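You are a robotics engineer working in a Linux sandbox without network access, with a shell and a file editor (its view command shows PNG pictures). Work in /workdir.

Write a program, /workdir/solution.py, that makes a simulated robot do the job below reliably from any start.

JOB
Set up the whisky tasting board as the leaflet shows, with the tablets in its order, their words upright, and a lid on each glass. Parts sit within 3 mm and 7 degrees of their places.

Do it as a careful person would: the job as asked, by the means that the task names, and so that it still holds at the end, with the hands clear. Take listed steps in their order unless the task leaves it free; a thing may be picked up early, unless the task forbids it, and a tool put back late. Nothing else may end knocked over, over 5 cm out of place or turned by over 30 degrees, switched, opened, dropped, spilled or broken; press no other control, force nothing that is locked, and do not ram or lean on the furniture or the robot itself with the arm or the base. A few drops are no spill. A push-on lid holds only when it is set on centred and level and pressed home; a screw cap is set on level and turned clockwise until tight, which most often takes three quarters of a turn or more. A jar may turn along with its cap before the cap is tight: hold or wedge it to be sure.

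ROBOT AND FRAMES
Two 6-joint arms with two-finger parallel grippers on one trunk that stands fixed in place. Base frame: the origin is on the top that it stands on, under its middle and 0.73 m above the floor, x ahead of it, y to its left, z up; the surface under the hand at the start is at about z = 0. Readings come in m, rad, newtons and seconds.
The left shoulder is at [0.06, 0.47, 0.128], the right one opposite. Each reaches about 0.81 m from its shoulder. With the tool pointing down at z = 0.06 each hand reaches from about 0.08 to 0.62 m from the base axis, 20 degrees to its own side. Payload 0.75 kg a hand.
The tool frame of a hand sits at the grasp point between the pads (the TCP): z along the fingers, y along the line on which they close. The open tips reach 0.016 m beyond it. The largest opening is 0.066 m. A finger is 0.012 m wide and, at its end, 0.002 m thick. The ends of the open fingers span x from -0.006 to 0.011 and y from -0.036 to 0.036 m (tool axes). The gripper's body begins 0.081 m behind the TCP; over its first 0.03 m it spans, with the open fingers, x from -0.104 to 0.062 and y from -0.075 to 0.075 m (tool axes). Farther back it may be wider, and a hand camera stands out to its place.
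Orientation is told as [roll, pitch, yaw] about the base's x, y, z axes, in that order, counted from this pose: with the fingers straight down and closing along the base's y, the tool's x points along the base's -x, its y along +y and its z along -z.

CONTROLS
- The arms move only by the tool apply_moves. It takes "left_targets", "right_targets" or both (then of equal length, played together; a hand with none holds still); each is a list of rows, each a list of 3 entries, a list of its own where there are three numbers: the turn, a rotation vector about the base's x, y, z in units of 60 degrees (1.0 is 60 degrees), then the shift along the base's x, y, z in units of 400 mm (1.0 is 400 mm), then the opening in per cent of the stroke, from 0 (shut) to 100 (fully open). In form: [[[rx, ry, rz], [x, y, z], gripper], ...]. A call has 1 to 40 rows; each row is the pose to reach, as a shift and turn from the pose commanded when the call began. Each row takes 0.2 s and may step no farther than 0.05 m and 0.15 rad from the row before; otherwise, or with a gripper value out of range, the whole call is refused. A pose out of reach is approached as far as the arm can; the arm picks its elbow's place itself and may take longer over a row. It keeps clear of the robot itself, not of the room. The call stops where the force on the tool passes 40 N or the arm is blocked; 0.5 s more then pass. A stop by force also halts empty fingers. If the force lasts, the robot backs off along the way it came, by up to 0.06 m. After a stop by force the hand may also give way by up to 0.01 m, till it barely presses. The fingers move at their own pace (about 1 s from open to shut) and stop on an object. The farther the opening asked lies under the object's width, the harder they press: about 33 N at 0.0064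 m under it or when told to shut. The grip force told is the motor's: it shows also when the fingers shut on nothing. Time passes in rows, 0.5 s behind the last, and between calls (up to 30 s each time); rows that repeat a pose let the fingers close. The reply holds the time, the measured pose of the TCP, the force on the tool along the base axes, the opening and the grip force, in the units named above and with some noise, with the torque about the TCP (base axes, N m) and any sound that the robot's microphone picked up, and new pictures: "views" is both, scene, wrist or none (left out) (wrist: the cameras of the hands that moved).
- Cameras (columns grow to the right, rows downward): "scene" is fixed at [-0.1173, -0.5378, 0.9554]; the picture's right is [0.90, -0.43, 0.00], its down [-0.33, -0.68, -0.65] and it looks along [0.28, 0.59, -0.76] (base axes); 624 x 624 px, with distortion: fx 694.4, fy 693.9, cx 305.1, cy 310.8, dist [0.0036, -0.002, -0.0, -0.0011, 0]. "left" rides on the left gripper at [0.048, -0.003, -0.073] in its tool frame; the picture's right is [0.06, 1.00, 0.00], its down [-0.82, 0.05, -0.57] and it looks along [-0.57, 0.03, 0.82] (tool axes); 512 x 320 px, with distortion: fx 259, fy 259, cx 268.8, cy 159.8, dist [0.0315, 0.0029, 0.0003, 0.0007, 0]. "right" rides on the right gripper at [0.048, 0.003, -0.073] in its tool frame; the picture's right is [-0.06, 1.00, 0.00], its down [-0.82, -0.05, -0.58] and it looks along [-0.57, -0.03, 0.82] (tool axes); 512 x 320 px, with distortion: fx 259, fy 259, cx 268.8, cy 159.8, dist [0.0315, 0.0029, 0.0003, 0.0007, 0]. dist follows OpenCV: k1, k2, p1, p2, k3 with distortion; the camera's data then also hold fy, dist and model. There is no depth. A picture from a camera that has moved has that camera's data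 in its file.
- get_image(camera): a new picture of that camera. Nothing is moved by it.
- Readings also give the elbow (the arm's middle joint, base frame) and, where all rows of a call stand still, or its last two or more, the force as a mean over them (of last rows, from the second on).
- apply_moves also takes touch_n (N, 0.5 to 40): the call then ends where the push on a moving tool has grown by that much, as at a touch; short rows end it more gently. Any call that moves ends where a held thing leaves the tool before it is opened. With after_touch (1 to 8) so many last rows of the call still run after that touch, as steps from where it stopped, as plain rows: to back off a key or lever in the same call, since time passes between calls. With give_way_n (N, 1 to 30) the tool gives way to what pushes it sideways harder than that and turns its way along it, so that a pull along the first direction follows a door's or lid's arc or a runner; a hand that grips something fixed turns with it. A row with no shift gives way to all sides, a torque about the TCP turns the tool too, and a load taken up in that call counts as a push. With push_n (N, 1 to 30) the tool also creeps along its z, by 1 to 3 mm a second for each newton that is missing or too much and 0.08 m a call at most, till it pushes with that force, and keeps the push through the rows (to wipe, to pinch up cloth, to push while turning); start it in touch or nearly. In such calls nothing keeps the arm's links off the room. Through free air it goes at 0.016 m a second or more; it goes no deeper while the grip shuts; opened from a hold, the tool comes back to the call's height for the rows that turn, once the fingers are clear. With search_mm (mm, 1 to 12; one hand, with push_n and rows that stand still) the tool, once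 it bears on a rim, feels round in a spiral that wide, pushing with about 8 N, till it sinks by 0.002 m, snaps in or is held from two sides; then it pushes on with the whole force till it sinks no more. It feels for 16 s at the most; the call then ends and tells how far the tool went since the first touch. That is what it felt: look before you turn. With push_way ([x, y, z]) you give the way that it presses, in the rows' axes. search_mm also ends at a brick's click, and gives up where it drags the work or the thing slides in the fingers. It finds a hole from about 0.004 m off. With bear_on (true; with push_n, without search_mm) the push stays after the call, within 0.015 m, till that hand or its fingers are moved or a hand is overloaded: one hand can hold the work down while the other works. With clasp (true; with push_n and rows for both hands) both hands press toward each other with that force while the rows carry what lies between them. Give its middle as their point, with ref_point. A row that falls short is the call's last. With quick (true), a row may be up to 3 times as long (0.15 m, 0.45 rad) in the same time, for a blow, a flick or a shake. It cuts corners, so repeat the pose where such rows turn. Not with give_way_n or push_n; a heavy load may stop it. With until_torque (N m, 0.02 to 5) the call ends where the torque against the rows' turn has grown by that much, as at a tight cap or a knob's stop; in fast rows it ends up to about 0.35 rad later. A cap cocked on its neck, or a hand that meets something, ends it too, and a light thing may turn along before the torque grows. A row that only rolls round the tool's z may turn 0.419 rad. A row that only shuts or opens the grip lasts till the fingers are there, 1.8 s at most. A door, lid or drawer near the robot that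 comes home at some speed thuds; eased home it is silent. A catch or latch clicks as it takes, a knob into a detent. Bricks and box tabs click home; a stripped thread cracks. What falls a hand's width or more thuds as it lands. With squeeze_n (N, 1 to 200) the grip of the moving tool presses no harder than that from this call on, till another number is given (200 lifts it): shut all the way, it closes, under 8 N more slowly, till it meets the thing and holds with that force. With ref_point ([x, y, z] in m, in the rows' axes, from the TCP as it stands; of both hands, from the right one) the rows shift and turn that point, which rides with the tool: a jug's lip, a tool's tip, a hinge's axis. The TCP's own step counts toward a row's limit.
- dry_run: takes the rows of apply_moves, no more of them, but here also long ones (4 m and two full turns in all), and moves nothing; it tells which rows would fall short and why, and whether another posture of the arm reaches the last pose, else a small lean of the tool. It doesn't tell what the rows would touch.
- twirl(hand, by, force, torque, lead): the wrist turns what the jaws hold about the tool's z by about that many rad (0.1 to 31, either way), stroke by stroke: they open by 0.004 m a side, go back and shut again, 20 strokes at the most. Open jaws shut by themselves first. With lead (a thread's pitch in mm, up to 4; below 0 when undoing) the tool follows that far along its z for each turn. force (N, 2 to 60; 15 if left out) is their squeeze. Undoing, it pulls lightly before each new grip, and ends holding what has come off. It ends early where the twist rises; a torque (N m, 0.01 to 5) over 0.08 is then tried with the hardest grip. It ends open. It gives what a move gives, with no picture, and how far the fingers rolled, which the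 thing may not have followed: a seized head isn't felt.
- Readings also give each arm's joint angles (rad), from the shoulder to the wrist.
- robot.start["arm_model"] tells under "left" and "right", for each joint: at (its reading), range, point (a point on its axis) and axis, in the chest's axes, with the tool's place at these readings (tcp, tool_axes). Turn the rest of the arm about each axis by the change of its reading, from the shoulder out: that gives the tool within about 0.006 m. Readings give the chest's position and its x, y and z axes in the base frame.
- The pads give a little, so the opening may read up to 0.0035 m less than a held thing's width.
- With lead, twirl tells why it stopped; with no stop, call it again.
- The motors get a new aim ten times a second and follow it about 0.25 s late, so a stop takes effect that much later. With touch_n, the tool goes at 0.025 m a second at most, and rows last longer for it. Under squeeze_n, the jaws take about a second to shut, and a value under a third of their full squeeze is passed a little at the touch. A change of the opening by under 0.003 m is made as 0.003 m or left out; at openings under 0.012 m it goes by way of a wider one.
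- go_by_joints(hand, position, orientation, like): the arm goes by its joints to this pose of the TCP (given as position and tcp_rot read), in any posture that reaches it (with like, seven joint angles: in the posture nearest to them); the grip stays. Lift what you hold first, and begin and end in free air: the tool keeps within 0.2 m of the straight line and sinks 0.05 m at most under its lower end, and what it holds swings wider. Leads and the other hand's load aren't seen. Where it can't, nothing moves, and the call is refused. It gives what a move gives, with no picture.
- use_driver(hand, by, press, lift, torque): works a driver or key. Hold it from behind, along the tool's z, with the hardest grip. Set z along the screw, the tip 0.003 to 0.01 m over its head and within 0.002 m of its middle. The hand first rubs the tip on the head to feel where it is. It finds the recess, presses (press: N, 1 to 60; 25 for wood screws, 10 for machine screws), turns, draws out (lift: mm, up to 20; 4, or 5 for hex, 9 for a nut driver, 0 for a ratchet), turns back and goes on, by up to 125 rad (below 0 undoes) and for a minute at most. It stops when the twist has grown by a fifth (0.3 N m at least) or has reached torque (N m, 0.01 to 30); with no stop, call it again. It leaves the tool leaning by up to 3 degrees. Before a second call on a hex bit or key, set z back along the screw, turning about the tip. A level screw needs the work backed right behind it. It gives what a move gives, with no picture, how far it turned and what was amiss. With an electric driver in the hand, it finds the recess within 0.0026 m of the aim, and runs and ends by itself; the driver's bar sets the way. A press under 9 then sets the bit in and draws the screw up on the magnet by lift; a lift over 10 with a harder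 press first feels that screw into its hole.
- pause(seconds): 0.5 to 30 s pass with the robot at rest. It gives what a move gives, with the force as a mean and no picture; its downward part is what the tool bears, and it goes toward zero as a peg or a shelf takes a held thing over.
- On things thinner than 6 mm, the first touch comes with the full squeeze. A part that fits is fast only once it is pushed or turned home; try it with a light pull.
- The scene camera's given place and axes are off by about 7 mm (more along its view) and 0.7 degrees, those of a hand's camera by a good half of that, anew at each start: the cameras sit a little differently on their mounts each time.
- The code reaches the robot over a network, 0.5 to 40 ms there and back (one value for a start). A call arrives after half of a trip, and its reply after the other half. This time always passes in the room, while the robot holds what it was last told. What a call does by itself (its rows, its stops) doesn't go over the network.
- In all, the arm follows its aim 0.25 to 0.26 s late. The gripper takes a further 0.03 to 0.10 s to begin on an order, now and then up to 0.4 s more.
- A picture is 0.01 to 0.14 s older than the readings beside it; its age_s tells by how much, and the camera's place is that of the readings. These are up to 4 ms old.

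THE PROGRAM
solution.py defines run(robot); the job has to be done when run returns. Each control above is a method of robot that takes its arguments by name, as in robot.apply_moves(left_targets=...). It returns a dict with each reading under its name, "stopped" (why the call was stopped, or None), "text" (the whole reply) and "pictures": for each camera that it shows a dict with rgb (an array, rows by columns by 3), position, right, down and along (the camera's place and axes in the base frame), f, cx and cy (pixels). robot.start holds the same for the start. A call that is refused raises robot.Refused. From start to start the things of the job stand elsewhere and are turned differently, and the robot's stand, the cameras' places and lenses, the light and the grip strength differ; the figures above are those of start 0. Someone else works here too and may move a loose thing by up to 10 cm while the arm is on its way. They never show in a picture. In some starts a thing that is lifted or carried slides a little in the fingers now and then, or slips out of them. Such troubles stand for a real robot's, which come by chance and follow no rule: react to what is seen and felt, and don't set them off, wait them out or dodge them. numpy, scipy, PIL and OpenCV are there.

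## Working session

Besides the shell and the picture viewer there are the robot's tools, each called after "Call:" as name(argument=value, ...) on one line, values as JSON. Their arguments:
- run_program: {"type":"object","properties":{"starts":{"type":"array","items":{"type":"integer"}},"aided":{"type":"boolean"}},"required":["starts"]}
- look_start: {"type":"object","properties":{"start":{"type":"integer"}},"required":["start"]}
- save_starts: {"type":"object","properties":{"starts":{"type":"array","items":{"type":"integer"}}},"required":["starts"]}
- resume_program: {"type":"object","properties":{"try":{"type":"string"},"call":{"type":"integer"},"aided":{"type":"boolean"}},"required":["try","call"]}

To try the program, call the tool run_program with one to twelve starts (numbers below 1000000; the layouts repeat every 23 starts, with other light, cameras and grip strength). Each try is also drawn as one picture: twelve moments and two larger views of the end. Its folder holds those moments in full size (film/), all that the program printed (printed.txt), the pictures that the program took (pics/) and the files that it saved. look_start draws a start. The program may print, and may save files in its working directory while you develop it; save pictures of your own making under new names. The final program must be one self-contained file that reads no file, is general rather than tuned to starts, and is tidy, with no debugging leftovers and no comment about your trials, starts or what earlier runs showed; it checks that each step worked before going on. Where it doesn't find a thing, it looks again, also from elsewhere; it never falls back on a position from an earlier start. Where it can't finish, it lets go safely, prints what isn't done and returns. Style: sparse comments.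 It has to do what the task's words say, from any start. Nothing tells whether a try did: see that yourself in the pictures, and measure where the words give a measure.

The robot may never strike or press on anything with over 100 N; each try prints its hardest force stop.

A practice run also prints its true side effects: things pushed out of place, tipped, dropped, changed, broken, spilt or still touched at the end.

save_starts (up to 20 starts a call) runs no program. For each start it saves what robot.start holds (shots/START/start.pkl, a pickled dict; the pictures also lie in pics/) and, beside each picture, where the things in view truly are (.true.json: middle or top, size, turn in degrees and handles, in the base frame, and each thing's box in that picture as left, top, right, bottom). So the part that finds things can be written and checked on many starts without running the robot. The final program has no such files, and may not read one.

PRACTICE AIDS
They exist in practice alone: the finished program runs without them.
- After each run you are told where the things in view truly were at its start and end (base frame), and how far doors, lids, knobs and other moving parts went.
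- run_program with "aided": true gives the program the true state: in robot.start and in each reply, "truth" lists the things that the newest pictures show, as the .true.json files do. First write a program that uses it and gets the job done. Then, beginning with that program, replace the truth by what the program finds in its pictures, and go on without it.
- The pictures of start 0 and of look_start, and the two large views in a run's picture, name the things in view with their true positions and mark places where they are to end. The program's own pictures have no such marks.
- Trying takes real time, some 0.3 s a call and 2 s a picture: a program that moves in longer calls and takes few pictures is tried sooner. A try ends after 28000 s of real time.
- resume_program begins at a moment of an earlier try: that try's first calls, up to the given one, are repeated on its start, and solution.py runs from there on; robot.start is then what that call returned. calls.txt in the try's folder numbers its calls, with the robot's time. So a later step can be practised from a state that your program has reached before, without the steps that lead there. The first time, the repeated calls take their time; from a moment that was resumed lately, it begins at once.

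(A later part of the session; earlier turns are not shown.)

View /workdir/tmp/a.png

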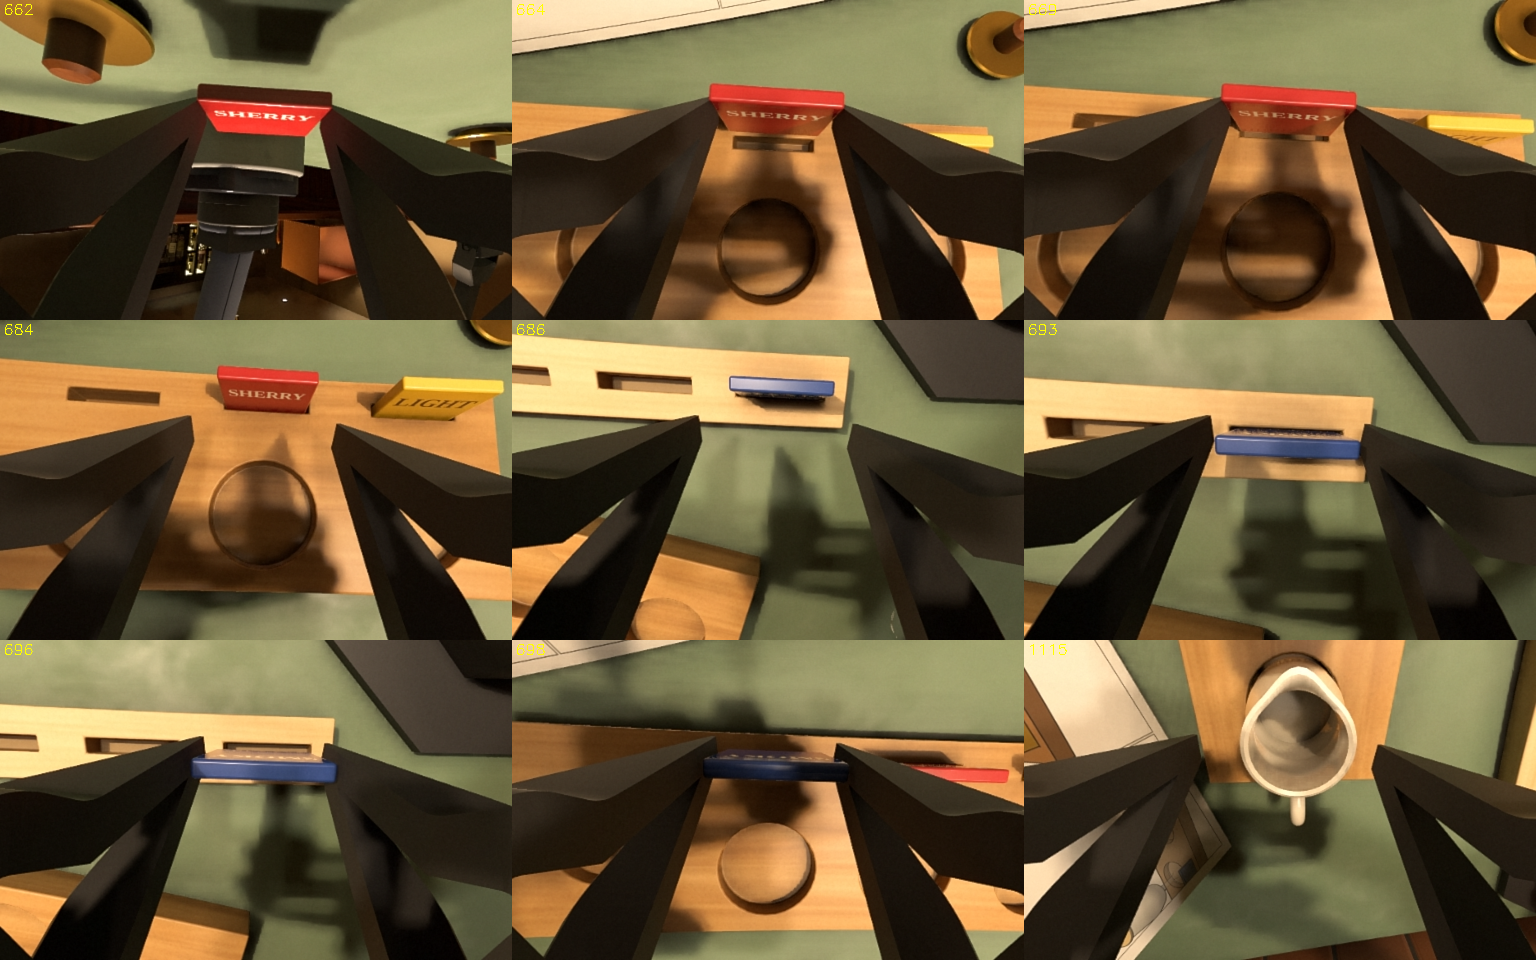

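```bash
cd /workdir && cat src/k_handling.py
```

```text
# ---------------------------------------------------------------- taking and putting

SQUEEZE = 20
HELD_PLAY = (2, 3, 2, 3, 1, 3)
# Searches for a thing that has slid: how much the picture is shrunk, the turns and shifts tried, and the fit's spreads.
SLIDES = [(1, grid([0], np.arange(-30, 31, 2), [0], np.arange(-9, 10), [0], np.arange(-8, 16)), FINE),
          (3, grid(np.arange(-27, 28, 3), np.arange(-36, 37, 3), [0], np.arange(-6, 7, 3), [0], np.arange(-6, 19, 3)), COARSE)]

Hold = namedtuple("Hold", "arm thing origin")


def fit_held(outline, pose, view):
    """Fits a thing between the fingers, where it was or, if that matches clearly better, where it has slid to."""
    view = view.copy(spare=3 * MM)
    pivot = view.tool @ shift(PAD)
    points = outline.seen_from((inverse(pose) @ view.pose)[:3, 3])[0]
    fits = [fit(outline, pose, [view], HELD_PLAY, pivot, spreads) for spreads in ((1.5, 1.5, 1.5), FINE)]

    def merit(found):
        moved = norm(carry(found.pose - pose, points), axis=1).mean()
        return found.closeness * min(found.count / (0.85 * fits[0].count + 1), 1) - min(0.025 * moved / MM, 0.15)

    for shrink, steps, spreads in SLIDES:
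        moves = pivot @ twist(steps * np.repeat([DEG, MM], 3)) @ inverse(pivot)
        total, sight = match(outline, pose, moves, [view.copy(shrink, 3 * MM)], 2)
        scores = total / (sight + 0.1 * shrink - 0.05)
        for _ in range(6 + 2 * shrink):
            pick = scores.argmax()
            scores[norm((steps - steps[pick]) * [0.5, 0.5, 0, 1, 0, 1], axis=1) < 2.5 + shrink / 2] = 0
            fits.append(fit(outline, moves[pick] @ pose, [view], HELD_PLAY, pivot, spreads))
        best = max(fits, key=merit)
        note("  slid?", fits[0].closeness, fits[0].count, best.closeness, best.count, delta(fits[0].pose, best.pose))
        if best.closeness > 0.6:
            break
    return best


def seen_from_above(thing):
    return thing.grip[2, 2] < -0.5


def has_slid(before, after):
    change = untwist(shift(-PAD) @ after @ inverse(before) @ shift(PAD))
    return norm(change[:3]) > 7 * DEG or norm(change[3:]) > 8 * MM


def foot_bias(pose, view):
    """The bowl bends the view of a held glass. Tells how to tip its fit so that the foot lies on its faint outline."""
    eye = (inverse(pose) @ view.pose)[:3, 3]
    arc = circle(26.3, 2, 150) * MM
    clear = norm(np.cross(unit(arc - eye), Z * Glass.sites[0].waist - eye), axis=1) > 30.5 * MM
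    arc = arc[clear & view.shows(view.project(carry(pose, arc)))]
    if len(arc) < 45:
        return np.eye(4)
    offsets = grid(*[np.arange(-15, 16) * 0.2 * MM] * 2, [0])
    light = np.log(view.image.mean(-1) + 15)
    inner, on, outer = (sample(light, view.project(carry(pose, arc * size + offsets[:, None]))) for size in (0.965, 1, 1.035))
    scores = np.sqrt(np.minimum(abs(inner + outer - 2 * on), 0.1)).mean(1)
    offset = offsets[scores.argmax()]
    note("foot", len(arc), offset / MM, scores.max() / np.median(scores))
    if scores.max() < 1.4 * np.median(scores) or norm(offset) > 2.7 * MM:
        return np.eye(4)
    top = shift(Z * Glass.height)
    return top @ twist(np.r_[np.cross(offset, Z) / Glass.height, 0, 0, 0]) @ inverse(top)


def advance(arm, held, goal, way, short, step=3 * MM, mouth=-np.inf):
    """Brings a frame that rides with the tool along the line through a goal, till it is so far short of it or meets something.

    It enters the mouth of a hole only when in line, and within it keeps to the line that it is on. Returns how far it
    still is from the goal, and by how much it pushes on.
    """
    pushed, waits, target = 0.0, 0, goal[:3, 3]
    for _ in range(40):
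        now = arm.pose @ held
        error = target - now[:3, 3]
        left = error @ way
        aside = error - way * left
        if left < mouth - 2.5 * MM:
            target, aside, mouth = target - aside, 0 * aside, -np.inf
        in_line, there = norm(aside) < (0.6 + 0.06 * waits) * MM or waits > 5, left < short + 1 * MM
        resisted = -arm.force @ way > (5.5 if pushed > 3 * MM else 13)
        if (there and in_line) or resisted or pushed > (1.5 if left < 1.2 * MM else 9) * MM:
            break
        waiting = there or (0 < left - mouth < 4 * MM and not in_line)
        ahead, waits = 0.0 if waiting else min(left - short, step), waits + waiting
        spin = Rotation.from_matrix(goal[:3, :3] @ now[:3, :3].T).as_rotvec()[2]
        loose = pushed < 1 * MM or -arm.force @ way < 5
        aside *= 0.7 * loose * (abs(aside) > 0.25 * MM)
        if arm.steer(now[:3, 3], way, ahead, aside, 0.6 * spin * (abs(spin) > 0.4 * DEG) * loose):
            raise Trouble("the %s hand was stopped" % arm.name)
        progress = (arm.pose @ held - now)[:3, 3] @ way
        pushed = max(pushed + ahead - progress, 0) if progress < max(0.45 * ahead, 0.5 * MM) else 0.0
        note("  step", round(ahead / MM, 1), delta(goal, arm.pose @ held), arm.force, round(pushed / MM, 1))
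    return (target - (arm.pose @ held)[:3, 3]) @ way, pushed


class Handler(Lookout):
    """Takes and puts things by sight."""

    def sight(self, arm, thing, leeway=0.0):
        view = arm.look()
        if not self.refit(thing, [view], leeway):
            self.scene.things.remove(thing)
            raise Trouble("the %s is not where it was" % thing.name)
        return view

    def feel_hold(self, arm, thing):
        if abs(arm.width - thing.site.width) > 6 * MM:
            raise Trouble("the %s is not in the fingers" % thing.name)
        thing.pose = arm.pose @ thing.grip

    def check_hold(self, arm, thing):
        """Looks how the thing sits in the fingers now."""
        view = arm.look()
        self.feel_hold(arm, thing)
        outline = thing.kind.in_hand if seen_from_above(thing) else thing.kind.side_outline
        found = fit_held(outline, thing.pose @ inverse(thing.bias), view)
        note("in hand", thing.name, found.support, found.count, delta(thing.pose, found.pose @ thing.bias), arm.width / MM, mark(view, outline, found.pose))
        thing.pose = found.pose @ thing.bias
        thing.grip = inverse(view.tool) @ thing.pose
        return view

    def check_board(self, view, near):
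        """The board's pose as a view shows it, which holds best near a given spot."""
        self.scene.mask(view)
        fits = [fit(BOARD_OUTLINE, self.scene.board, [view], (0.1, 0.1, 0.3 * play, play, play, 0.5), shift(near[:3, 3]), spreads)
                for play, spreads in ((0.7, (2, 1.5, 1, 1)), (4, (8, 6, 4, 3, 2, 1.5, 1)))]
        moved = fits[1].count > 25 and fits[1].support > fits[0].support + 0.12
        found = fits[int(moved)]
        note("board", [round(float(f.support), 2) for f in fits], found.count, delta(near, found.pose @ inverse(self.scene.board) @ near), mark(view, BOARD_OUTLINE, found.pose))
        if found.count > 25 and found.support < 0.5:
            raise Trouble("the board is not where it was")
        if moved or (found.count > 80 and gap(near, found.pose @ inverse(self.scene.board) @ near) > 1 * MM):
            self.scene.move_board(found.pose)
        return found.pose

    def take(self, thing, plan):
        arm, grip, kind = plan.arm, plan.grip, thing.kind
        arm.opening = plan.site.opening
        self.go(arm, arm.state_of(backed(thing.pose @ inverse(grip), kind.hover)))
        self.sight(arm, thing)
        tool = thing.pose @ inverse(grip)
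        arm.slide(backed(tool, 15 * MM))
        left, pushed = advance(arm, np.eye(4), tool, tool[:3, 2], 0.5 * MM, 4 * MM)
        if left > 3.5 * MM:
            raise Trouble("the fingers don't get round the %s" % thing.name)
        if plan.site.pad is TIP:
            # The fingertips get a hold on a flat thing only right down on what it lies on.
            _, sunk = advance(arm, np.eye(4), tool, -Z, -6 * MM, 2 * MM)
            arm.steer(tool[:3, 3], -Z, -sunk, np.zeros(3))
        if -arm.force @ tool[:3, 2] > 8:
            arm.steer(tool[:3, 3], tool[:3, 2], -pushed - 1.5 * MM, np.zeros(3))
        self.sight(arm, thing, 0.14)
        note("in tool", delta(grip, inverse(arm.pose) @ thing.pose))
        arm.grip(0, squeeze_n=SQUEEZE)
        note("gripped", arm.width / MM, arm.reply[arm.name + "_grip_force"], delta(tool, arm.pose))
        self.held = Hold(arm, thing, thing.pose)
        thing.site, thing.grip, thing.place, thing.bias = plan.site, inverse(arm.pose) @ thing.pose, None, np.eye(4)
        self.feel_hold(arm, thing)
        if arm.slide(raised(arm.pose, kind.depth + 22 * MM)):
            raise Trouble("lifting the %s was stopped" % thing.name)
        view = self.check_hold(arm, thing)
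        if kind is Glass and seen_from_above(thing):
            thing.bias = foot_bias(thing.pose, view)
            thing.grip = thing.grip @ thing.bias

    def locate(self, view, place, goal):
        """Where a view puts a goal on the board. A lid goes by the rim of its glass."""
        scene, local = self.scene, inverse(self.scene.board) @ goal
        glass = place.under and scene.holder(place.under)
        scene.mask(view, [glass])
        bare = view.free.copy()
        board = self.check_board(view, goal)
        if not glass:
            return board @ local
        view.free, pose = bare, board @ place.under.local
        found = fit(Glass.outline, glass.pose, [view], (0.05, 0.05, 0.05, 1, 1, 0.3), spreads=FINE)
        note("rim", found.support, found.count, delta(pose, found.pose), mark(view, Glass.outline, found.pose))
        if found.count > 15 and found.support > 0.7:
            glass.pose = shift((found.pose - glass.pose)[:3, 3] * [1, 1, 0]) @ glass.pose
        return shift((glass.pose - pose)[:3, 3] * [0.7, 0.7, 0]) @ board @ local

    def replan(self, arm, thing, goals):
        """The easiest of these goals for a thing as it sits in the fingers now."""
        tools = goals @ inverse(thing.grip)
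        costs = stance_costs(self.space(arm, thing.site.opening, without=[thing]), thing.kind, tools)
        costs += 3 * norm((arm.state_of(tools) - arm.state) * STRIDE, axis=1)
        note("REPLAN", costs.min())
        if np.isinf(costs.min()):
            raise Trouble("there is no room to set the %s down" % thing.name)
        return Plan(costs.min(), arm, thing.site, thing.grip, goals[costs.argmin()])

    def put(self, thing, plan, depth, place=None):
        """Lowers the held thing to a goal that lies so deep in a hole, and lets it go once it bears there."""
        arm, kind, scene, board = plan.arm, thing.kind, self.scene, self.scene.board

        def goal():
            return scene.board @ inverse(board) @ plan.goal if place else plan.goal

        def aim():
            view = self.check_hold(arm, thing)
            return self.locate(view, place, goal()) if place else goal()

        nudge, misses, there = np.zeros(3), 0, False
        for _ in range(8):
            if has_slid(plan.grip, thing.grip):
                plan, board, there = self.replan(arm, thing, turned_alike(kind, goal())), scene.board, False
            if not there:
                self.go(arm, arm.state_of(raised(goal(), depth + 28 * MM) @ inverse(thing.grip)), load_of(kind, thing.grip), [thing])
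            spot, there = aim(), True
            if has_slid(plan.grip, thing.grip):
                continue
            arm.slide(raised(spot, depth + 16 * MM) @ inverse(thing.grip), 4 * MM)
            advance(arm, thing.grip, spot, -Z, depth + 7 * MM)
            grip, spot = thing.grip, shift(nudge) @ aim()
            if has_slid(grip, thing.grip):
                arm.slide(raised(arm.pose, 20 * MM))
                continue
            grip = thing.grip
            left, pushed = advance(arm, grip, spot, -Z, -(6 if depth else 14) * MM, 2 * MM, depth or -np.inf)
            bears = pushed > 0 or arm.force[2] > 13
            arm.steer(thing.pose[:3, 3], -Z, -pushed, np.zeros(3))
            (self.feel_hold if kind is Tablet else self.check_hold)(arm, thing)
            height = max(left, (thing.pose - spot)[2, 3] - 1.5 * MM)
            note("DOWN", left / MM, pushed / MM, delta(spot, thing.pose), arm.force)
            off = max(gap(spot, thing.pose) / (5 * MM), tilt_of(inverse(spot) @ thing.pose) / (6 * DEG))
            if bears and (height < 0.45 * depth and off < 1 if depth else height < 10 * MM and off < 2):
                return self.release(arm, thing)
            # A thing that bears on one side of a rim swings toward that side.
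            swing = (thing.pose - arm.pose @ grip)[:3, 3] * [1, 1, 0]
            way = -unit(swing) if norm(swing) > 1 * MM else turn(2, 2.4 * misses) @ X * (misses > 0)
            nudge = (1.1 + 0.2 * misses) * MM * way
            arm.slide(raised(arm.pose, depth + 25 * MM - left))
            misses += 1
            if misses == 5:
                break
        raise Trouble("the %s does not go home" % thing.name)

    def release(self, arm, thing):
        arm.grip(thing.site.opening)
        note("released", delta(thing.pose, arm.pose @ thing.grip))
        self.held = None
        arm.slide(backed(arm.pose, thing.kind.hover))

    def spots(self, thing, margin, clear_of=()):
        """Some poses on the free table."""
        area = self.free(margin, [thing]) & cells_clear(sum(self.scene.obstacles, []), margin)
        area &= ((MAP_XY > [0.06, -0.2]) & (MAP_XY < [0.5, 0.6])).all(-1)
        for point in clear_of:
            area &= norm(MAP_XY - point[:2], axis=-1) > 0.15
        cells = peaks(self.rng.random(area.shape) * area, 0.03, 40)
        return [upright(*MAP_XY[cell], 0, self.rng.uniform(-np.pi, np.pi)) for cell in cells if area[cell]]

    def set_back(self, arm, thing, origin):
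        """Sets a held thing down where it stood, else on the free table, else wherever it comes to bear."""
        kind, spots = thing.kind, self.spots(thing, 45 * MM)
        choices = [[origin]] if tilt_of(origin) < 0.1 else []
        choices += [spots, [spot @ kind.resting(kind.righting) for spot in spots]]
        for spots in filter(None, choices):
            with suppress(Trouble):
                self.feel_hold(arm, thing)
                goals = np.concatenate([turned_alike(kind, spot) for spot in spots])
                return self.put(thing, self.replan(arm, thing, goals), 10 * MM * (kind is Tablet))
        note("let go", arm.width / MM)
        with suppress(Trouble):
            self.feel_hold(arm, thing)
            arm.slide(raised(arm.pose, -arm.pose[2, 3]), touch_n=8)
        self.focus, self.held = arm.pose[:3, 3], None
        self.scene.things.remove(thing)
        arm.grip(thing.site.opening)

    def let_go(self):
        """Empties the hands and takes them up."""
        if self.held:
            self.set_back(*self.held)
        for arm in self.arms:
            if arm.state[2] < CRUISE - 0.02:
                arm.slide(backed(arm.pose, 0.05))
```

```bash
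cd /workdir && cat src/d_view.py src/l_job.py
```

```text
# ---------------------------------------------------------------- pictures

STEP, FALL, DARK_LINE, THIN_LINE, ANY_LINE = range(5)
FINGER_OUTLINE = np.array([[20.3, 29.0, -45], [8.7, 0.2, 15.6], [-1.15, -0.2, 14.5], [-23.3, 6.0, -45]]) * MM


def sample(image, uv):
    flat = uv.astype(np.float32).reshape(uv.shape[0], -1, 2)
    values = cv2.remap(image, flat, None, cv2.INTER_LINEAR, borderMode=cv2.BORDER_REPLICATE)
    return values.reshape(uv.shape[:-1] + image.shape[2:])


def blur(image, sigma):
    return cv2.GaussianBlur(image, (0, 0), sigma)


def hues(colours):
    """Red and blue against green, on a log scale."""
    return np.log((colours[..., ::2] + 6) / (colours[..., 1:2] + 6))


def finger_outlines(width):
    return [(FINGER_OUTLINE + [0, width / 2, 0]) * [1, side, 1] for side in (1, -1)]


def contrast(change, colour):
    """Strength of a change of colour; one of hue counts more than one of light."""
    level = norm(colour, axis=-1) + 25
    light = (change * colour).sum(-1) / (level - 24.9)
    return np.sqrt(0.6 * light ** 2 + 6 * np.maximum((change ** 2).sum(-1) - light ** 2, 0)) / level


class View:
    """A picture of a hand camera with the readings that go with it."""

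    def __init__(self, arm, picture):
        self.arm, self.joints, self.width = arm, arm.joints, arm.width
        self.image = blur(picture["rgb"].astype(np.float32), 0.7)
        self.focal = np.array([picture["f"], picture.get("fy", picture["f"])], np.float32)
        self.centre = np.array([picture["cx"], picture["cy"]], np.float32)
        self.lens = np.float32(picture["dist"])
        self.place()

    def place(self, spare=0.0):
        """Takes over the arm's present calibration. With spare, edges that touch the fingers' insides stay in sight."""
        self.tool = self.arm.true_pose(self.joints)
        self.pose = self.tool @ self.arm.mount
        self.size, self.free, self.maps = np.array(self.image.shape[1::-1]), np.ones(self.image.shape[:2], np.uint8), {}
        for outline in finger_outlines(self.width + 2 * spare):
            self.hide(carry(self.tool, outline), 4)

    def copy(self, shrink=1, spare=0.0):
        """The same view with nothing but the fingers left out, its picture so many times smaller."""
        view = copy.copy(self)
        view.image = cv2.resize(self.image, None, fx=1 / shrink, fy=1 / shrink, interpolation=cv2.INTER_AREA)
        view.focal, view.centre = self.focal / shrink, (self.centre + 0.5) / shrink - 0.5
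        view.place(spare)
        return view

    def hide(self, points, margin):
        """Leaves out the part of the picture that a convex thing covers."""
        points = carry(inverse(self.pose), points)
        points = points[points[:, 2] > 8 * MM]
        if len(points) > 2:
            hull = cv2.convexHull(np.clip(self.pixels(points), -4000, 4000).astype(np.int32))
            cv2.fillConvexPoly(self.free, hull, 0)
            cv2.polylines(self.free, [hull], True, 0, 2 * margin)

    def pixels(self, points):
        """Where points given in the camera's frame show."""
        z = np.maximum(points[..., 2], 1e-3)
        x, y = points[..., 0] / z, points[..., 1] / z
        k1, k2, p1, p2, _ = self.lens
        rr = np.minimum(x * x + y * y, 3)
        gain = 1 + rr * (k1 + rr * k2) + 2 * (p1 * y + p2 * x)
        return np.stack([x * gain + p2 * rr, y * gain + p1 * rr], -1) * self.focal + self.centre

    def project(self, points):
        return self.pixels(carry(inverse(self.pose), points))

    def shows(self, uv):
        inside = (uv[..., 0] > 2) & (uv[..., 1] > 2) & (uv[..., 0] < self.size[0] - 3) & (uv[..., 1] < self.size[1] - 3)
        u, v = (np.where(inside, uv[..., i] + 0.5, 0).astype(np.int32) for i in (0, 1))
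        return inside & (self.free[v, u] > 0)

    def edges_near(self, uv, normals, kinds, scale, spread):
        """How far along each normal the nearest fitting edge lies, and how clear it is."""
        half = np.select([kinds < DARK_LINE, kinds == THIN_LINE], [0.5, 1.5], np.clip(1.1 * MM * scale, 1.5, 6))[:, None, None]
        ticks = np.arange(-2.5 * spread - 1.5, 2.5 * spread + 1.6, 0.5)
        spots = uv[:, None] + normals[:, None] * ticks[:, None]
        along = normals[:, None, ::-1] * [1, -1]

        def strip(across):
            return sum(sample(self.image, spots + normals[:, None] * across + along * k) for k in (-1, 0, 1)) / 3

        before, after = strip(-half), strip(half)
        colour = (before + after).mean(1, keepdims=True) / 2
        fall = (before - after)[..., 0] / (colour[..., 0] + 15)
        kind = kinds[:, None]
        strength = np.where(kind == FALL, fall, contrast(before - after, colour))
        if (kinds >= DARK_LINE).any():
            middle = (strip(-half / 3) + strip(half / 3)).mean(-1) / 2
            level = colour.mean(-1) + 15
            dip, uneven = ((before + after).mean(-1) / 2 - middle) / level, 0.3 * abs((before - after).mean(-1)) / level
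            strength = np.where(kind < DARK_LINE, strength, (np.where(kind == ANY_LINE, abs(dip), dip) - uneven) / 2)
        low, mid, high = strength[:, :-2], strength[:, 1:-1], strength[:, 2:]
        peaks = (mid >= low) & (mid > high) & (mid > 0.015)
        merit = peaks * np.sqrt(np.clip(mid, 0, 0.2)) * np.exp(-0.5 * (ticks[1:-1] / spread / 1.5) ** 2)
        pick = np.arange(len(uv)), merit.argmax(1)
        low, mid, high = low[pick], mid[pick], high[pick]
        offsets = ticks[1:-1][pick[1]] + 0.25 * (low - high) / np.minimum(low - 2 * mid + high, -1e-6)
        return offsets * peaks[pick], peaks[pick] * np.clip(mid / 0.06, 0, 1)

    def edge_map(self, lines, tolerance):
        """For eight directions, how clear an edge or a dark line there is near each pixel."""
        if (lines, tolerance) not in self.maps:
            image = self.image
            if lines:
                grey = image.mean(-1)
                xx, xy, yy = (cv2.Sobel(grey, -1, a, 2 - a) / 4 for a in (2, 1, 0))
                strength = np.maximum(np.sqrt((xx - yy) ** 2 + 4 * xy ** 2) - 0.5 * np.maximum(-xx - yy, 0) * 4, 0)
                strength *= (xx + yy > 0) / (blur(grey, 2) + 15) / 0.1
            else:
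                dx, dy = cv2.Sobel(image, -1, 1, 0) / 8, cv2.Sobel(image, -1, 0, 1) / 8
                xx, yy = contrast(dx, image) ** 2, contrast(dy, image) ** 2
                xy = (contrast(dx + dy, image) ** 2 - xx - yy) / 2
                xx, xy, yy = blur(xx, 0.8), blur(xy, 0.8), blur(yy, 0.8)
                strength = ((xx - yy) ** 2 + 4 * xy ** 2) ** 0.25 / 0.08
            strength = np.clip(strength * 1.15 - 0.15, 0, 1) * self.free
            double = np.arctan2(2 * xy, xx - yy)
            disc = cv2.getStructuringElement(cv2.MORPH_ELLIPSE, (2 * tolerance + 1,) * 2)
            layers = []
            for k in range(8):
                layer = strength * np.clip(2.5 * np.cos(double - k * np.pi / 4) - 1.2, 0, 1)
                layer = blur(cv2.dilate(layer, disc), 0.6 * tolerance)
                layers.append(255 * layer * (1 - 0.7 * blur(layer, 4 + 2 * tolerance)))
            self.maps[lines, tolerance] = np.array(layers).astype(np.uint8)
        return self.maps[lines, tolerance]


# ---------------------------------------------------------------- outlines and their fit

class Outline:
    """The edges that a shape shows from a given eye point. Its core, a cylinder's radius and height, hides what is behind it."""

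    def __init__(self, core=None):
        self.creases, self.flanks, self.tubes, self.core = np.zeros((0, 15)), np.zeros((0, 5)), np.zeros((0, 8)), core

    def sweep(self, corners, origins, outward, up, kind=STEP, inner=False):
        """Adds the creases of an anticlockwise profile at each station; inner ones show within the silhouette too."""
        corners = np.array(corners, float) * MM
        sides = unit(np.diff(corners, axis=0))[:, ::-1] * [1, -1]
        axes = np.stack(np.broadcast_arrays(outward, up, origins)[:2], 1)
        for corner, first, second in zip(corners[1:-1], sides, sides[1:]):
            parts = [origins + corner @ axes, np.cross(axes[:, 0], axes[:, 1]), first @ axes, second @ axes]
            flags = [kind, inner, first[0] * second[1] > first[1] * second[0]]
            self.creases = np.vstack([self.creases, np.c_[np.hstack(parts), np.tile(flags, (len(axes), 1))]])
        return self

    def rims(self, corners, count=40, centre=(0, 0, 0), **options):
        return self.sweep(corners, np.tile(np.array(centre, float) * MM, (count, 1)), circle(1, 0, count), Z, **options)

    def straight(self, corners, first, last, outward, up, count, **options):
        origins = np.linspace(first, last, count) * MM
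        return self.sweep(corners, origins, np.array(outward, float), np.array(up, float), **options)

    def flank(self, profile, count, kind=STEP):
        """Adds the sides of a turned body with this profile of radii and heights."""
        points, tangents = along_curve(np.array(profile, float) * MM, count)
        self.flanks = np.vstack([self.flanks, np.c_[points, tangents[:, 1], -tangents[:, 0], np.full(count, kind)]])
        return self

    def tube(self, path, radius, count, kind=STEP):
        points, tangents = along_curve(np.array(path, float) * MM, count)
        self.tubes = np.vstack([self.tubes, np.c_[points, tangents, np.tile([radius * MM, kind], (count, 1))]])
        return self

    def seen_from(self, eye):
        """Points on the edges, the outward normals of their planes of sight, and their kinds."""
        points, tangents, first, second = (self.creases[:, k:k + 3] for k in (0, 3, 6, 9))
        rays = points - eye
        front = [(rays * normal).sum(1) < 0 for normal in (first, second)]
        planes = unit(np.cross(rays, tangents))
        outward = np.where((front[0] & front[1])[:, None], first, first + second)
        planes *= np.sign((planes * outward).sum(1, keepdims=True))
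        keep = np.where(front[0] == front[1], front[0] * self.creases[:, 13], self.creases[:, 14]) > 0
        found = [np.c_[points, planes, self.creases[:, 12]][keep]]
        r, z, nr, nz, kinds = self.flanks.T
        cosine = (nr * r - nz * (eye[2] - z)) / (nr * np.hypot(eye[0], eye[1]) + 1e-12)
        centres, radii = self.tubes[:, :3], self.tubes[:, 6:7]
        across = unit(np.cross(centres - eye, self.tubes[:, 3:6]))
        for side in (1, -1):
            angle = np.arctan2(eye[1], eye[0]) + side * np.arccos(np.clip(cosine, -1, 1))
            c, s = np.cos(angle), np.sin(angle)
            found.append(np.c_[r * c, r * s, z, nr * c, nr * s, nz, kinds][abs(cosine) < 0.95])
            found.append(np.c_[centres + side * radii * across, side * across, self.tubes[:, 7]][(radii[:, 0] > 0) | (side > 0)])
        found = np.vstack(found)
        if self.core:
            x, y, z = (found[:, :3] / MM + unit(eye - found[:, :3]) * np.arange(4, 80, 4)[:, None, None]).T
            found = found[~((np.hypot(x, y) < self.core[0]) & (z > 0) & (z < self.core[1])).any(1)]
        return found[:, :3], found[:, 3:6], found[:, 6].astype(int)


def along_curve(corners, count):
    lengths = np.r_[0, np.cumsum(norm(np.diff(corners, axis=0), axis=1))]
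    curve = make_interp_spline(lengths, corners, min(2, len(corners) - 1))
    at = (np.arange(count) + 0.5) / count * lengths[-1]
    return curve(at), unit(curve(at, 1))


Fit = namedtuple("Fit", "pose support closeness count weight")
FINE, COARSE = (3, 2, 1.5, 1.5), (8, 6, 4, 3, 2, 1.5)


def fit(outline, pose, views, play, pivot=None, spreads=(4, 3, 2, 1.5, 1, 1)):
    """Draws an outline onto the edges in the views.

    play is how far the pose may be off, in degrees and mm about the pivot. The result tells what share
    of the edge points found an edge, how closely, how many were in sight, and how well they fix the pose.
    """
    pivot = pose if pivot is None else pivot
    local = inverse(pivot) @ pose
    prior = np.diag(1 / (np.array(play, float) * np.repeat([DEG, MM], 3)) ** 2)
    change = np.zeros(6)
    for spread in spreads:
        placed, rows = twist(change) @ local, [np.zeros((0, 8))]
        for view in views:
            T = inverse(view.pose) @ pivot @ placed
            points, planes, kinds = outline.seen_from(inverse(T)[:3, 3])
            seen, facing = carry(T, points), planes @ T[:3, :3].T
            uv = view.pixels(seen)
            ok = view.shows(uv) & (seen[:, 2] > 15 * MM)
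            if ok.any():
                scale = view.focal[0] / seen[ok, 2]
                offsets, clarity = view.edges_near(uv[ok], unit(facing[ok, :2]), kinds[ok], scale, spread)
                lever, push = carry(placed, points[ok]) - change[3:], planes[ok] @ placed[:3, :3].T
                gain = scale / norm(facing[ok, :2], axis=1)
                rows.append(np.c_[np.c_[np.cross(lever, push), push] * gain[:, None], offsets, clarity])
        rows = np.vstack(rows)
        slopes, offsets, clarity = rows[:, :6], rows[:, 6], rows[:, 7]
        step = np.zeros(6)
        for width in np.array([2, 1.4, 1, 1, 1]) * spread * 0.6:
            trust = clarity / (1 + ((offsets - slopes @ step) / width) ** 2) ** 2 / (0.3 + 0.3 * spread) ** 2
            weight = slopes.T @ (slopes * trust[:, None])
            step = np.linalg.solve(weight + prior, slopes.T @ (trust * offsets) - prior @ change)
        change = change + step
    misses, shares = abs(offsets - slopes @ step), np.minimum(2 * clarity, 1) / max(len(rows), 1)
    return Fit(pivot @ twist(change) @ local, shares @ (misses < spread), shares @ np.exp(-misses ** 2), len(rows), weight)


def match(outline, pose, moves, views, tolerance, most=70):
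    """For each move of a pose, how well the outline lies on edges, and in how many views."""
    total, sight = np.zeros((2, len(moves)))
    for view in views:
        back = inverse(view.pose)
        T = back @ pose
        points, planes, kinds = outline.seen_from(inverse(T)[:3, 3])
        keep = np.flatnonzero(kinds < THIN_LINE)
        keep = keep[np.linspace(0, len(keep) - 1, min(most, len(keep))).astype(int)]
        if T[2, 3] < 0.02 or (abs(view.pixels(carry(T, points)) - view.size / 2) > view.size / 2 + 60).any(1).all():
            continue
        facing = planes[keep] @ T[:3, :3].T
        layer = np.rint(np.arctan2(facing[:, 1], facing[:, 0]) / (np.pi / 8)).astype(int) % 8
        uv = view.pixels(carry(np.float32(back @ moves @ pose), np.float32(points[keep])))
        ok = view.shows(uv)
        u, v = (np.where(ok, uv[..., i] + 0.5, 0).astype(np.int32) for i in (0, 1))
        for lines in set(kinds[keep] == DARK_LINE):
            values = view.edge_map(bool(lines), tolerance)[layer, v, u] * (ok & ((kinds[keep] == DARK_LINE) == lines))
            total += values.mean(1) / 255
        sight += ok.mean(1)
    return total, sight


# ---------------------------------------------------------------- the job

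RELAY_COST = 1.5


@contextmanager
def trying(arm, tool):
    """Marks a stance as one to shun if the work there goes wrong."""
    try:
        yield
    except Trouble:
        arm.failures.append(arm.state_of(tool))
        raise


class Job(Handler):
    def __init__(self, robot):
        super().__init__(robot)
        self.held, self.focus, self.tries = None, None, Counter()

    def plan(self, thing, start, end, exact=False, without=()):
        """The best way to bring a thing from one pose to another with one grip, or None."""
        kind, plans = thing.kind, []
        for site in kind.sites if tilt_of(start) > 0.5 else kind.sites[:1]:
            for arm in self.arms:
                space = self.space(arm, site.opening, without=[thing, *without])
                plans += plan_moves(space, kind, site, start, turned_alike(kind, end), (16 if exact else 45) * DEG)
        return min(plans, key=lambda plan: plan.cost, default=None)

    def relay(self, thing, goal, clear_of=()):
        """The best plan to set a thing down on the table so that it can go on to its goal from there, or None.

        A fallen thing may also be let go aslant, to right itself, or be laid where it can be stood up.
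        """
        kind, spots = thing.kind, self.spots(thing, 45 * MM, clear_of)
        stages = [(spot, spot, goal, 1) for spot in spots]
        if thing.fallen:
            lying, aslant = kind.resting(*kind.lying), kind.resting(kind.righting)
            stages += [(spot @ aslant, spot, goal, 2.5) for spot in spots]
            stages += [(raised(spot @ lying, 3 * MM), spot @ lying, spot @ aslant, 3)
                       for spot in self.spots(thing, 15 * MM + kind.height / 2, clear_of)]
        options = []
        for put, rest, then, moves in stages:
            first = self.plan(thing, thing.pose, put)
            second = first and self.plan(thing, rest, then, then is goal)
            if second:
                options.append(first._replace(cost=first.cost + second.cost + moves * RELAY_COST + 2 * gap(put, thing.pose)))
        return min(options, key=lambda plan: plan.cost, default=None)

    def blocker(self, thing, start, end, others):
        """Which of some other things has to go first so that a thing can be brought from one pose to another, or None."""
        near = [other for other in others if other is not thing and other.kind is not Tablet]
        near = sorted(near, key=lambda other: min(gap(other.pose, start), gap(other.pose, end)))[:4]
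        if near and not self.plan(thing, start, end):
            for group in [[other] for other in near] + [near]:
                if self.plan(thing, start, end, without=group):
                    return group[0]
        return None

    def move(self, thing, plan, place):
        note("MOVE", thing.name, plan.arm.name, plan.cost, "pitch", plan.arm.state_of(thing.pose @ inverse(plan.grip))[4] / DEG, plan.arm.state_of(plan.goal @ inverse(plan.grip))[4] / DEG, "from", thing.pose[:3, 3] / MM, "to", plan.goal[:3, 3] / MM, bool(place))
        self.focus = thing.middle
        with trying(plan.arm, thing.pose @ inverse(plan.grip)):
            self.take(thing, plan)
        self.focus = plan.goal[:3, 3]
        with trying(plan.arm, plan.goal @ inverse(plan.grip)):
            self.put(thing, plan, thing.kind.depth if place else 0, place)
        view = self.sight(plan.arm, thing)
        if place:
            # Only a lid has play enough to sit too far off.
            play = (2.7 + 0.5 * self.tries[place.name] if place.under else 6) * MM
            self.tries[place.name] += 1
            self.settle(thing, place, self.check_board(view, plan.goal), play)

    def set_aside(self, thing, clear_of=(), waiting=()):
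        """Moves a thing to the free table, after whatever keeps the hands from it."""
        scene = self.scene
        place = thing.place or next(place for place in scene.open_places() if place.kind is thing.kind)
        for _ in range(4):
            self.focus = thing.middle
            plan = self.plan(thing, thing.pose, thing.pose) and self.relay(thing, scene.goal(place), clear_of)
            if plan:
                return self.move(thing, plan, None)
            covered = [scene.holder(other.place.under) for other in scene.things if other.place and other.place.under]
            other = self.blocker(thing, thing.pose, thing.pose, [other for other in scene.things if other not in [*covered, *waiting]])
            if not other:
                break
            self.set_aside(other, [*clear_of, thing.middle], [*waiting, thing])
        raise Trouble("no way was found to move the %s" % thing.name)

    def fill(self, place):
        """Makes the next move toward filling a place."""
        scene, goal = self.scene, self.scene.goal(place)
        loose = [thing for thing in scene.things if not thing.place]
        fitting = [thing for thing in loose if (thing.kind, thing.tint) == (place.kind, place.tint)]
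        self.focus = fitting[0].middle if fitting else goal[:3, 3]
        squatters = [thing for thing in loose if gaps_at(thing.solids(), goal[None], place.kind.balls)[0] < 0]
        free = [thing for thing in fitting if not set(squatters) - {thing}]
        options = [(self.plan(thing, thing.pose, goal, True), thing, place) for thing in free]
        if not any(plan and (plan.cost < 3.5 or place.kind is Tablet) for plan, _, _ in options):
            options += [(self.relay(thing, goal), thing, None) for thing in free]
        options = [option for option in options if option[0]]
        if options:
            plan, thing, place = min(options, key=lambda option: option[0].cost)
            return self.move(thing, plan, place)
        for thing in fitting:
            other = self.blocker(thing, thing.pose, goal, loose) or self.blocker(thing, goal, goal, loose)
            if other:
                return self.set_aside(other, [thing.middle, goal[:3, 3]])
        for thing in squatters + fitting:
            if thing.kind is not Tablet:
                return self.set_aside(thing, [goal[:3, 3]])
        raise Trouble("no way was found to bring the %s" % place.name)

    def work(self):
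        """Fills the places in their order, and ends when a last look finds them all filled."""
        self.survey()
        troubles = 0
        for _ in range(50):
            try:
                fallen = [thing for thing in self.scene.things if thing.fallen and thing.kind is not Tablet]
                if fallen:
                    self.set_aside(fallen[0])
                elif self.scene.open_places():
                    self.fill(self.scene.open_places()[0])
                else:
                    self.inspect()
                    if not self.scene.open_places():
                        return
            except Trouble as trouble:
                note("TROUBLE", trouble)
                troubles += 1
                if troubles > 10:
                    raise
                print("Looking again, since %s." % trouble)
                self.let_go()
                self.look_again(self.focus)
        raise Trouble("it took too many moves")


def run(robot):
    job = Job(robot)
    try:
        job.work()
    except (Trouble, robot.Refused) as trouble:
        undone = ", ".join(place.name for place in job.scene.open_places())
        print("Stopped: %s. Not done: %s." % (trouble, undone or ("the last check" if job.scene.places else "the whole board")))
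        job.let_go()
    for arm in job.arms:
        with suppress(Trouble):
            job.park(arm)
```

```bash
cd /workdir && sed -n 60,150p src/g_scene.py; cat dev/lib.py | head -60; grep -n "class Tablet" -A28 src/e_shapes.py
```

```text
        steepness = (view.pose[2, 3] - point[2]) / norm(seen)
        merits.append((seen[0, 2] > 0.02 and steepness > 0.55 and view.shows(view.pixels(seen))[0]) * steepness ** 2 / norm(seen))
    return [views[i] for i in np.argsort(merits)[::-1][:count] if merits[i] > 0]


def scan(shapes, views, area, stride=1):
    """For cells of an area, how well the best of some outlines, each in its pose, matches there, and which that is."""
    scores, picks = np.zeros(area.shape), np.zeros(area.shape, int)
    outline, pose = shapes[0]
    height, size = middle_of(outline, pose)[2], 4 + 10 * stride
    for i, j in grid(range(0, area.shape[0], size), range(0, area.shape[1], size)):
        tile = np.s_[i:i + size:stride, j:j + size:stride]
        cells = MAP_XY[tile][area[tile]]
        if len(cells):
            middle = cells.mean(0)
            moves = shift(np.c_[cells - middle, np.zeros(len(cells))])
            near = steep_views(views, np.r_[middle, height], 10 - 2 * stride)
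            results = [match(outline, upright(*middle) @ pose, moves, near, 1 + stride) for outline, pose in shapes]
            results = np.array([total / (sight + 0.15 * len(near) + 0.3) for total, sight in results])
            scores[tile][area[tile]], picks[tile][area[tile]] = results.max(0), results.argmax(0)
    return scores, picks


def middle_of(outline, pose):
    return carry(pose, outline.seen_from(inverse(pose)[:3, 2])[0]).mean(0)


def headings(count, span=2 * np.pi):
    return [upright(0, 0, 0, yaw) for yaw in np.arange(count) * span / count]


def settle_fit(outline, pose, views, play=RESTING_PLAY, spreads=(3, 2, 1.5, 1, 1)):
    middle = middle_of(outline, pose)
    return fit(outline, pose, steep_views(views, middle), play, shift(middle), spreads)


def find_spin(kind, pose, views):
    """Turns a jug about its own axis till it matches best."""
    if kind is not Jug:
        return pose
    near, nudges = steep_views(views, middle_of(kind.outline, pose)), shift(grid(*[[-CELL, 0, CELL]] * 2, [0]))
    return max((pose @ T for T in headings(36)), key=lambda T: match(kind.outline, T, nudges, near, 2)[0].max())


def word_clarity(tint, pose, views):
    """How clearly the word shows where a tablet in this pose bears it: above the middle, dark on yellow and else light."""
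    total, weights = 0.0, 0.004
    for view in views:
        facing = unit((inverse(pose) @ view.pose)[:3, 3])[1]
        rows = grid((24, 26, 31, 33, 38, 39), [3 * np.sign(facing)], range(-12, 13))[:, ::-1].reshape(3, -1, 3) * MM
        colours, shown = colours_at(view, carry(pose, rows), -1)
        weight = shown.all() * facing ** 4
        total, weights = total + weight * np.log(colours.mean((1, 2)) + 15) @ [-1, 2, -1], weights + weight
    return total / weights * (-1 if tint == "yellow" else 1)


def find_word(tint, pose, views):
    """Turns a tablet in its plane till its word is where it shows."""
    near, middle = steep_views(views, middle_of(Tablet.side_outline, pose)), shift(Z * Tablet.height / 2)
    poses = pose @ middle @ frame(turn(1, np.arange(4) * np.pi / 2)) @ inverse(middle)
    return max(poses, key=lambda pose: word_clarity(tint, pose, near) + 0.05 * pose[2, 2])


def find_upright(kind, views, area, count, floor):
    """Poses of round things that stand on a floor of this height, or a little askew."""
    scores, _ = scan([(kind.body, shift(Z * floor))], views, area)
    poses = []
    for cell in peaks(scores, 0.04, count + 2):
        if scores[cell] < 0.38:
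            break
        found = settle_fit(kind.outline, find_spin(kind, upright(*MAP_XY[cell], floor), views), views)
        askew = settle_fit(kind.outline, found.pose, views, FALLEN_PLAY, COARSE + (1, 1))
        note("found?", kind.name, MAP_XY[cell] / MM, floor, scores[cell], found.support, askew.support, tilt_of(askew.pose) / DEG)
        if askew.support > found.support + 0.08 and tilt_of(askew.pose) > 4 * DEG:
            found = askew
        if scores[cell] + found.support > kind.proof:
            poses.append(found.pose)
    return poses[:count]


def find_fallen(kind, views, floors, falls):
    """Poses of things that lie or lean in areas with floors of given heights, the surest first."""
    rests = [T @ kind.resting(tilt, spin) for tilt, spin in falls
             for T in headings(31 if kind is Tablet else int(30 * np.sin(tilt * DEG)) + 1)]
    finds = []
    for floor, area in floors:
        shapes = [(kind.outline_at(rest), raised(rest, floor)) for rest in rests]
        scores, picks = scan(shapes, views, area, 2)
        for cell in filter(scores.__getitem__, peaks(scores, 0.012, 20)):
            outline, rest = shapes[picks[cell]]
            found = settle_fit(outline, upright(*MAP_XY[cell]) @ rest, views, FALLEN_PLAY, (5, 4, 3, 2, 1.5, 1, 1))
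import glob,pickle,sys,os,json,time
sys.path.insert(0,'/workdir/tmp')
from mo import montage
def note(*a):
    with np.printoptions(precision=2,suppress=True,linewidth=200): print(*['%.2f'%x if isinstance(x,float) else x for x in a])
for _f in sorted(glob.glob('/workdir/src/*.py')): exec(compile(open(_f).read(),_f,'exec'))
np.set_printoptions(precision=2,suppress=True,linewidth=200)
class Still:
    def __init__(s,start): s.start=start
def load(run):
    d=f'/workdir/runs/{run}' if os.path.isdir(f'/workdir/runs/{run}') else sorted(glob.glob(f'/workdir/runs/{run}*'))[0];L=sum((pickle.load(open(f,'rb')) for f in sorted(glob.glob(d+'/log*.pkl'))),[])
    for n,k,o in L:
        for p in o.get('pictures',{}).values():
            if p['rgb'].ndim<3: p['rgb']=cv2.imdecode(p['rgb'],1)
    return L
def shot(s): return pickle.load(open(f'/workdir/shots/{s}/start.pkl','rb'))
def truth(s):
    T={}
    for c in('scene','left','right'):
        for t in json.load(open(f'/workdir/shots/{s%23}/pics/000_{c}.true.json'))['things']: T[t['name'],tuple(t['centre'])]=t
    return list(T.values())
def views_of(L):
    R=Still(L[0][2]);A={h:Arm(R,h) for h in('left','right')};V=[]
    for i,(n,k,o) in enumerate(L):
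        if n=='apply_moves':
            for h,p in o.get('pictures',{}).items():
                if h in A: A[h].read(o);v=View(A[h],p);v.i=i;v.o=o;V.append(v)
    return A,V
def bgr(v,gain=1): return np.clip(v.image[...,::-1]*gain,0,255).astype(np.uint8).copy()
def draw(im,v,outline,pose,k=1,col=(255,0,255),camera=None,off=(0,0)):
    T=inverse(v.pose if camera is None else camera)@pose;P,M,K=outline.seen_from(inverse(T)[:3,3]);uv=v.pixels(carry(T,P));ok=v.shows(uv)
    for u in uv[ok]: cv2.circle(im,tuple((((u-off+.5)*k-.5)*16).astype(int)),12,col,-1,cv2.LINE_AA,4)
    return im
def crop(v,outline,pose,size=400,gain=1.3,camera=None,both=False):
    T=inverse(v.pose if camera is None else camera)@pose;uv=v.pixels(carry(T,outline.seen_from(inverse(T)[:3,3])[0]));uv=np.clip(uv,0,v.size);c=(uv.min(0)+uv.max(0))/2;R=np.ptp(uv,axis=0).max()*.6+4;k=size/2/R;off=c-R
    im=cv2.warpAffine(bgr(v,gain),np.array([[k,0,k*(.5-off[0])-.5],[0,k,k*(.5-off[1])-.5]]),(size,size),flags=cv2.INTER_CUBIC);raw=im.copy()
    draw(im,v,outline,pose,k,camera=camera,off=off);cv2.putText(im,str(getattr(v,'i','')),(3,14),0,.5,(0,255,255));return np.hstack([raw,im]) if both else im
def survey(k):
    A,V=views_of(load(f'010_start{k}'));B,c=pickle.load(open('/workdir/tmp/cal.pkl','rb'))[k]
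    for h,a in A.items(): a.offsets,a.mount,a.seat=c[h]
    for v in V: v.place()
    return A,V,B
SURVEYS=(25,26,28,31,32,36,37,38,40,44)
def calibrated(run,k,upto=10**9):
    A,V=views_of(load(run));arms=list(A.values());b=[t for t in truth(k) if t['name']=='tasting board'][0];TB=upright(*b['centre'][:2],0,b['yaw']*DEG)
    W=[v for v in V if v.width>.06 and v.i<upto];S=[s for s in[sight_board(v,[TB],True)[1] for v in W] if s]
    F=[sight_fingers([v for v in W if v.arm is a]) for a in arms];B,m=calibrate(arms,TB,S,F)
    for v in V: v.place();v.maps={}
    return A,V,B
def plane(views,T,us,vs,med=True):
    P=carry(T,grid(vs,us,[0])[:,[1,0,2]]).reshape(len(vs),len(us),3);C=[]
    for v in views:
        c,ok=colours_at(v,P,-1);C.append(np.where(ok[...,None],c,np.nan))
    return np.nan_to_num(np.nanmedian(C,0))[...,::-1].astype(np.uint8).copy()
import warnings;warnings.simplefilter('ignore')
def restored(run,state=-1):
    """arms (calibrated as in the run), views by call number, board, marks by call number"""
    A,V=views_of(load(run));M,S=pickle.load(open(f'/workdir/runs/{run}/marks.pkl','rb'));c,B=S[state][:2]
    for h,a in A.items(): a.offsets,a.mount,a.seat=c[h]
    for v in V: v.place()
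154:class Tablet(Kind):
155-    name, height = "tablet", 44 * MM
156-    sites = [site(31, 43, 54, (X, -X)), site(34, 43, 52, (X, -X), TIP), site(22, 43, 52, (Z, -Z), TIP)]
157-    falls, lying, righting = [(0, 0), (25, 0), (45, 0), (60, 0), (75, 0), (90, 0), (22, 90), (45, 90)], (90, 0), 0
158-    depth = 15 * MM
159-    heading, turned_cost = np.pi, 2
160-    outline = tablet_outline(15)
161-    side_outline = in_hand = tablet_outline(0)
162-    solids = [Solid(np.eye(4), 0, 0.044, 0, (0.022, 0.003))]
163-    balls = np.vstack([beads((-18, 0, z, 4), (18, 0, z, 4), 5) for z in (4, 22)])
164-
165-
166-LEAN = frame(turn(0, 63 * DEG))
167-LEAFLET = Outline()
168-for ends in ([(-205, 0, 0), (205, 0, 0)], [(-210, 5, 0), (-210, 292, 0)], [(210, 5, 0), (210, 292, 0)]):
169-    LEAFLET.tube(carry(LEAN, np.array(ends, float)), 0, 40)
170-LEAFLET_SOLIDS = [Solid(LEAN @ shift([0, 0.1485, 0]), -0.05, 0.001, 0, (0.21, 0.1485)), block((-0.21, 0.11, 0), (0.21, 0.2, 0.2))]
171-LEAFLET_TABLETS = np.array([(-76, 61.5, 0), (-47.5, 57.5, 0), (-18.5, 52.5, 0)]) * MM
```

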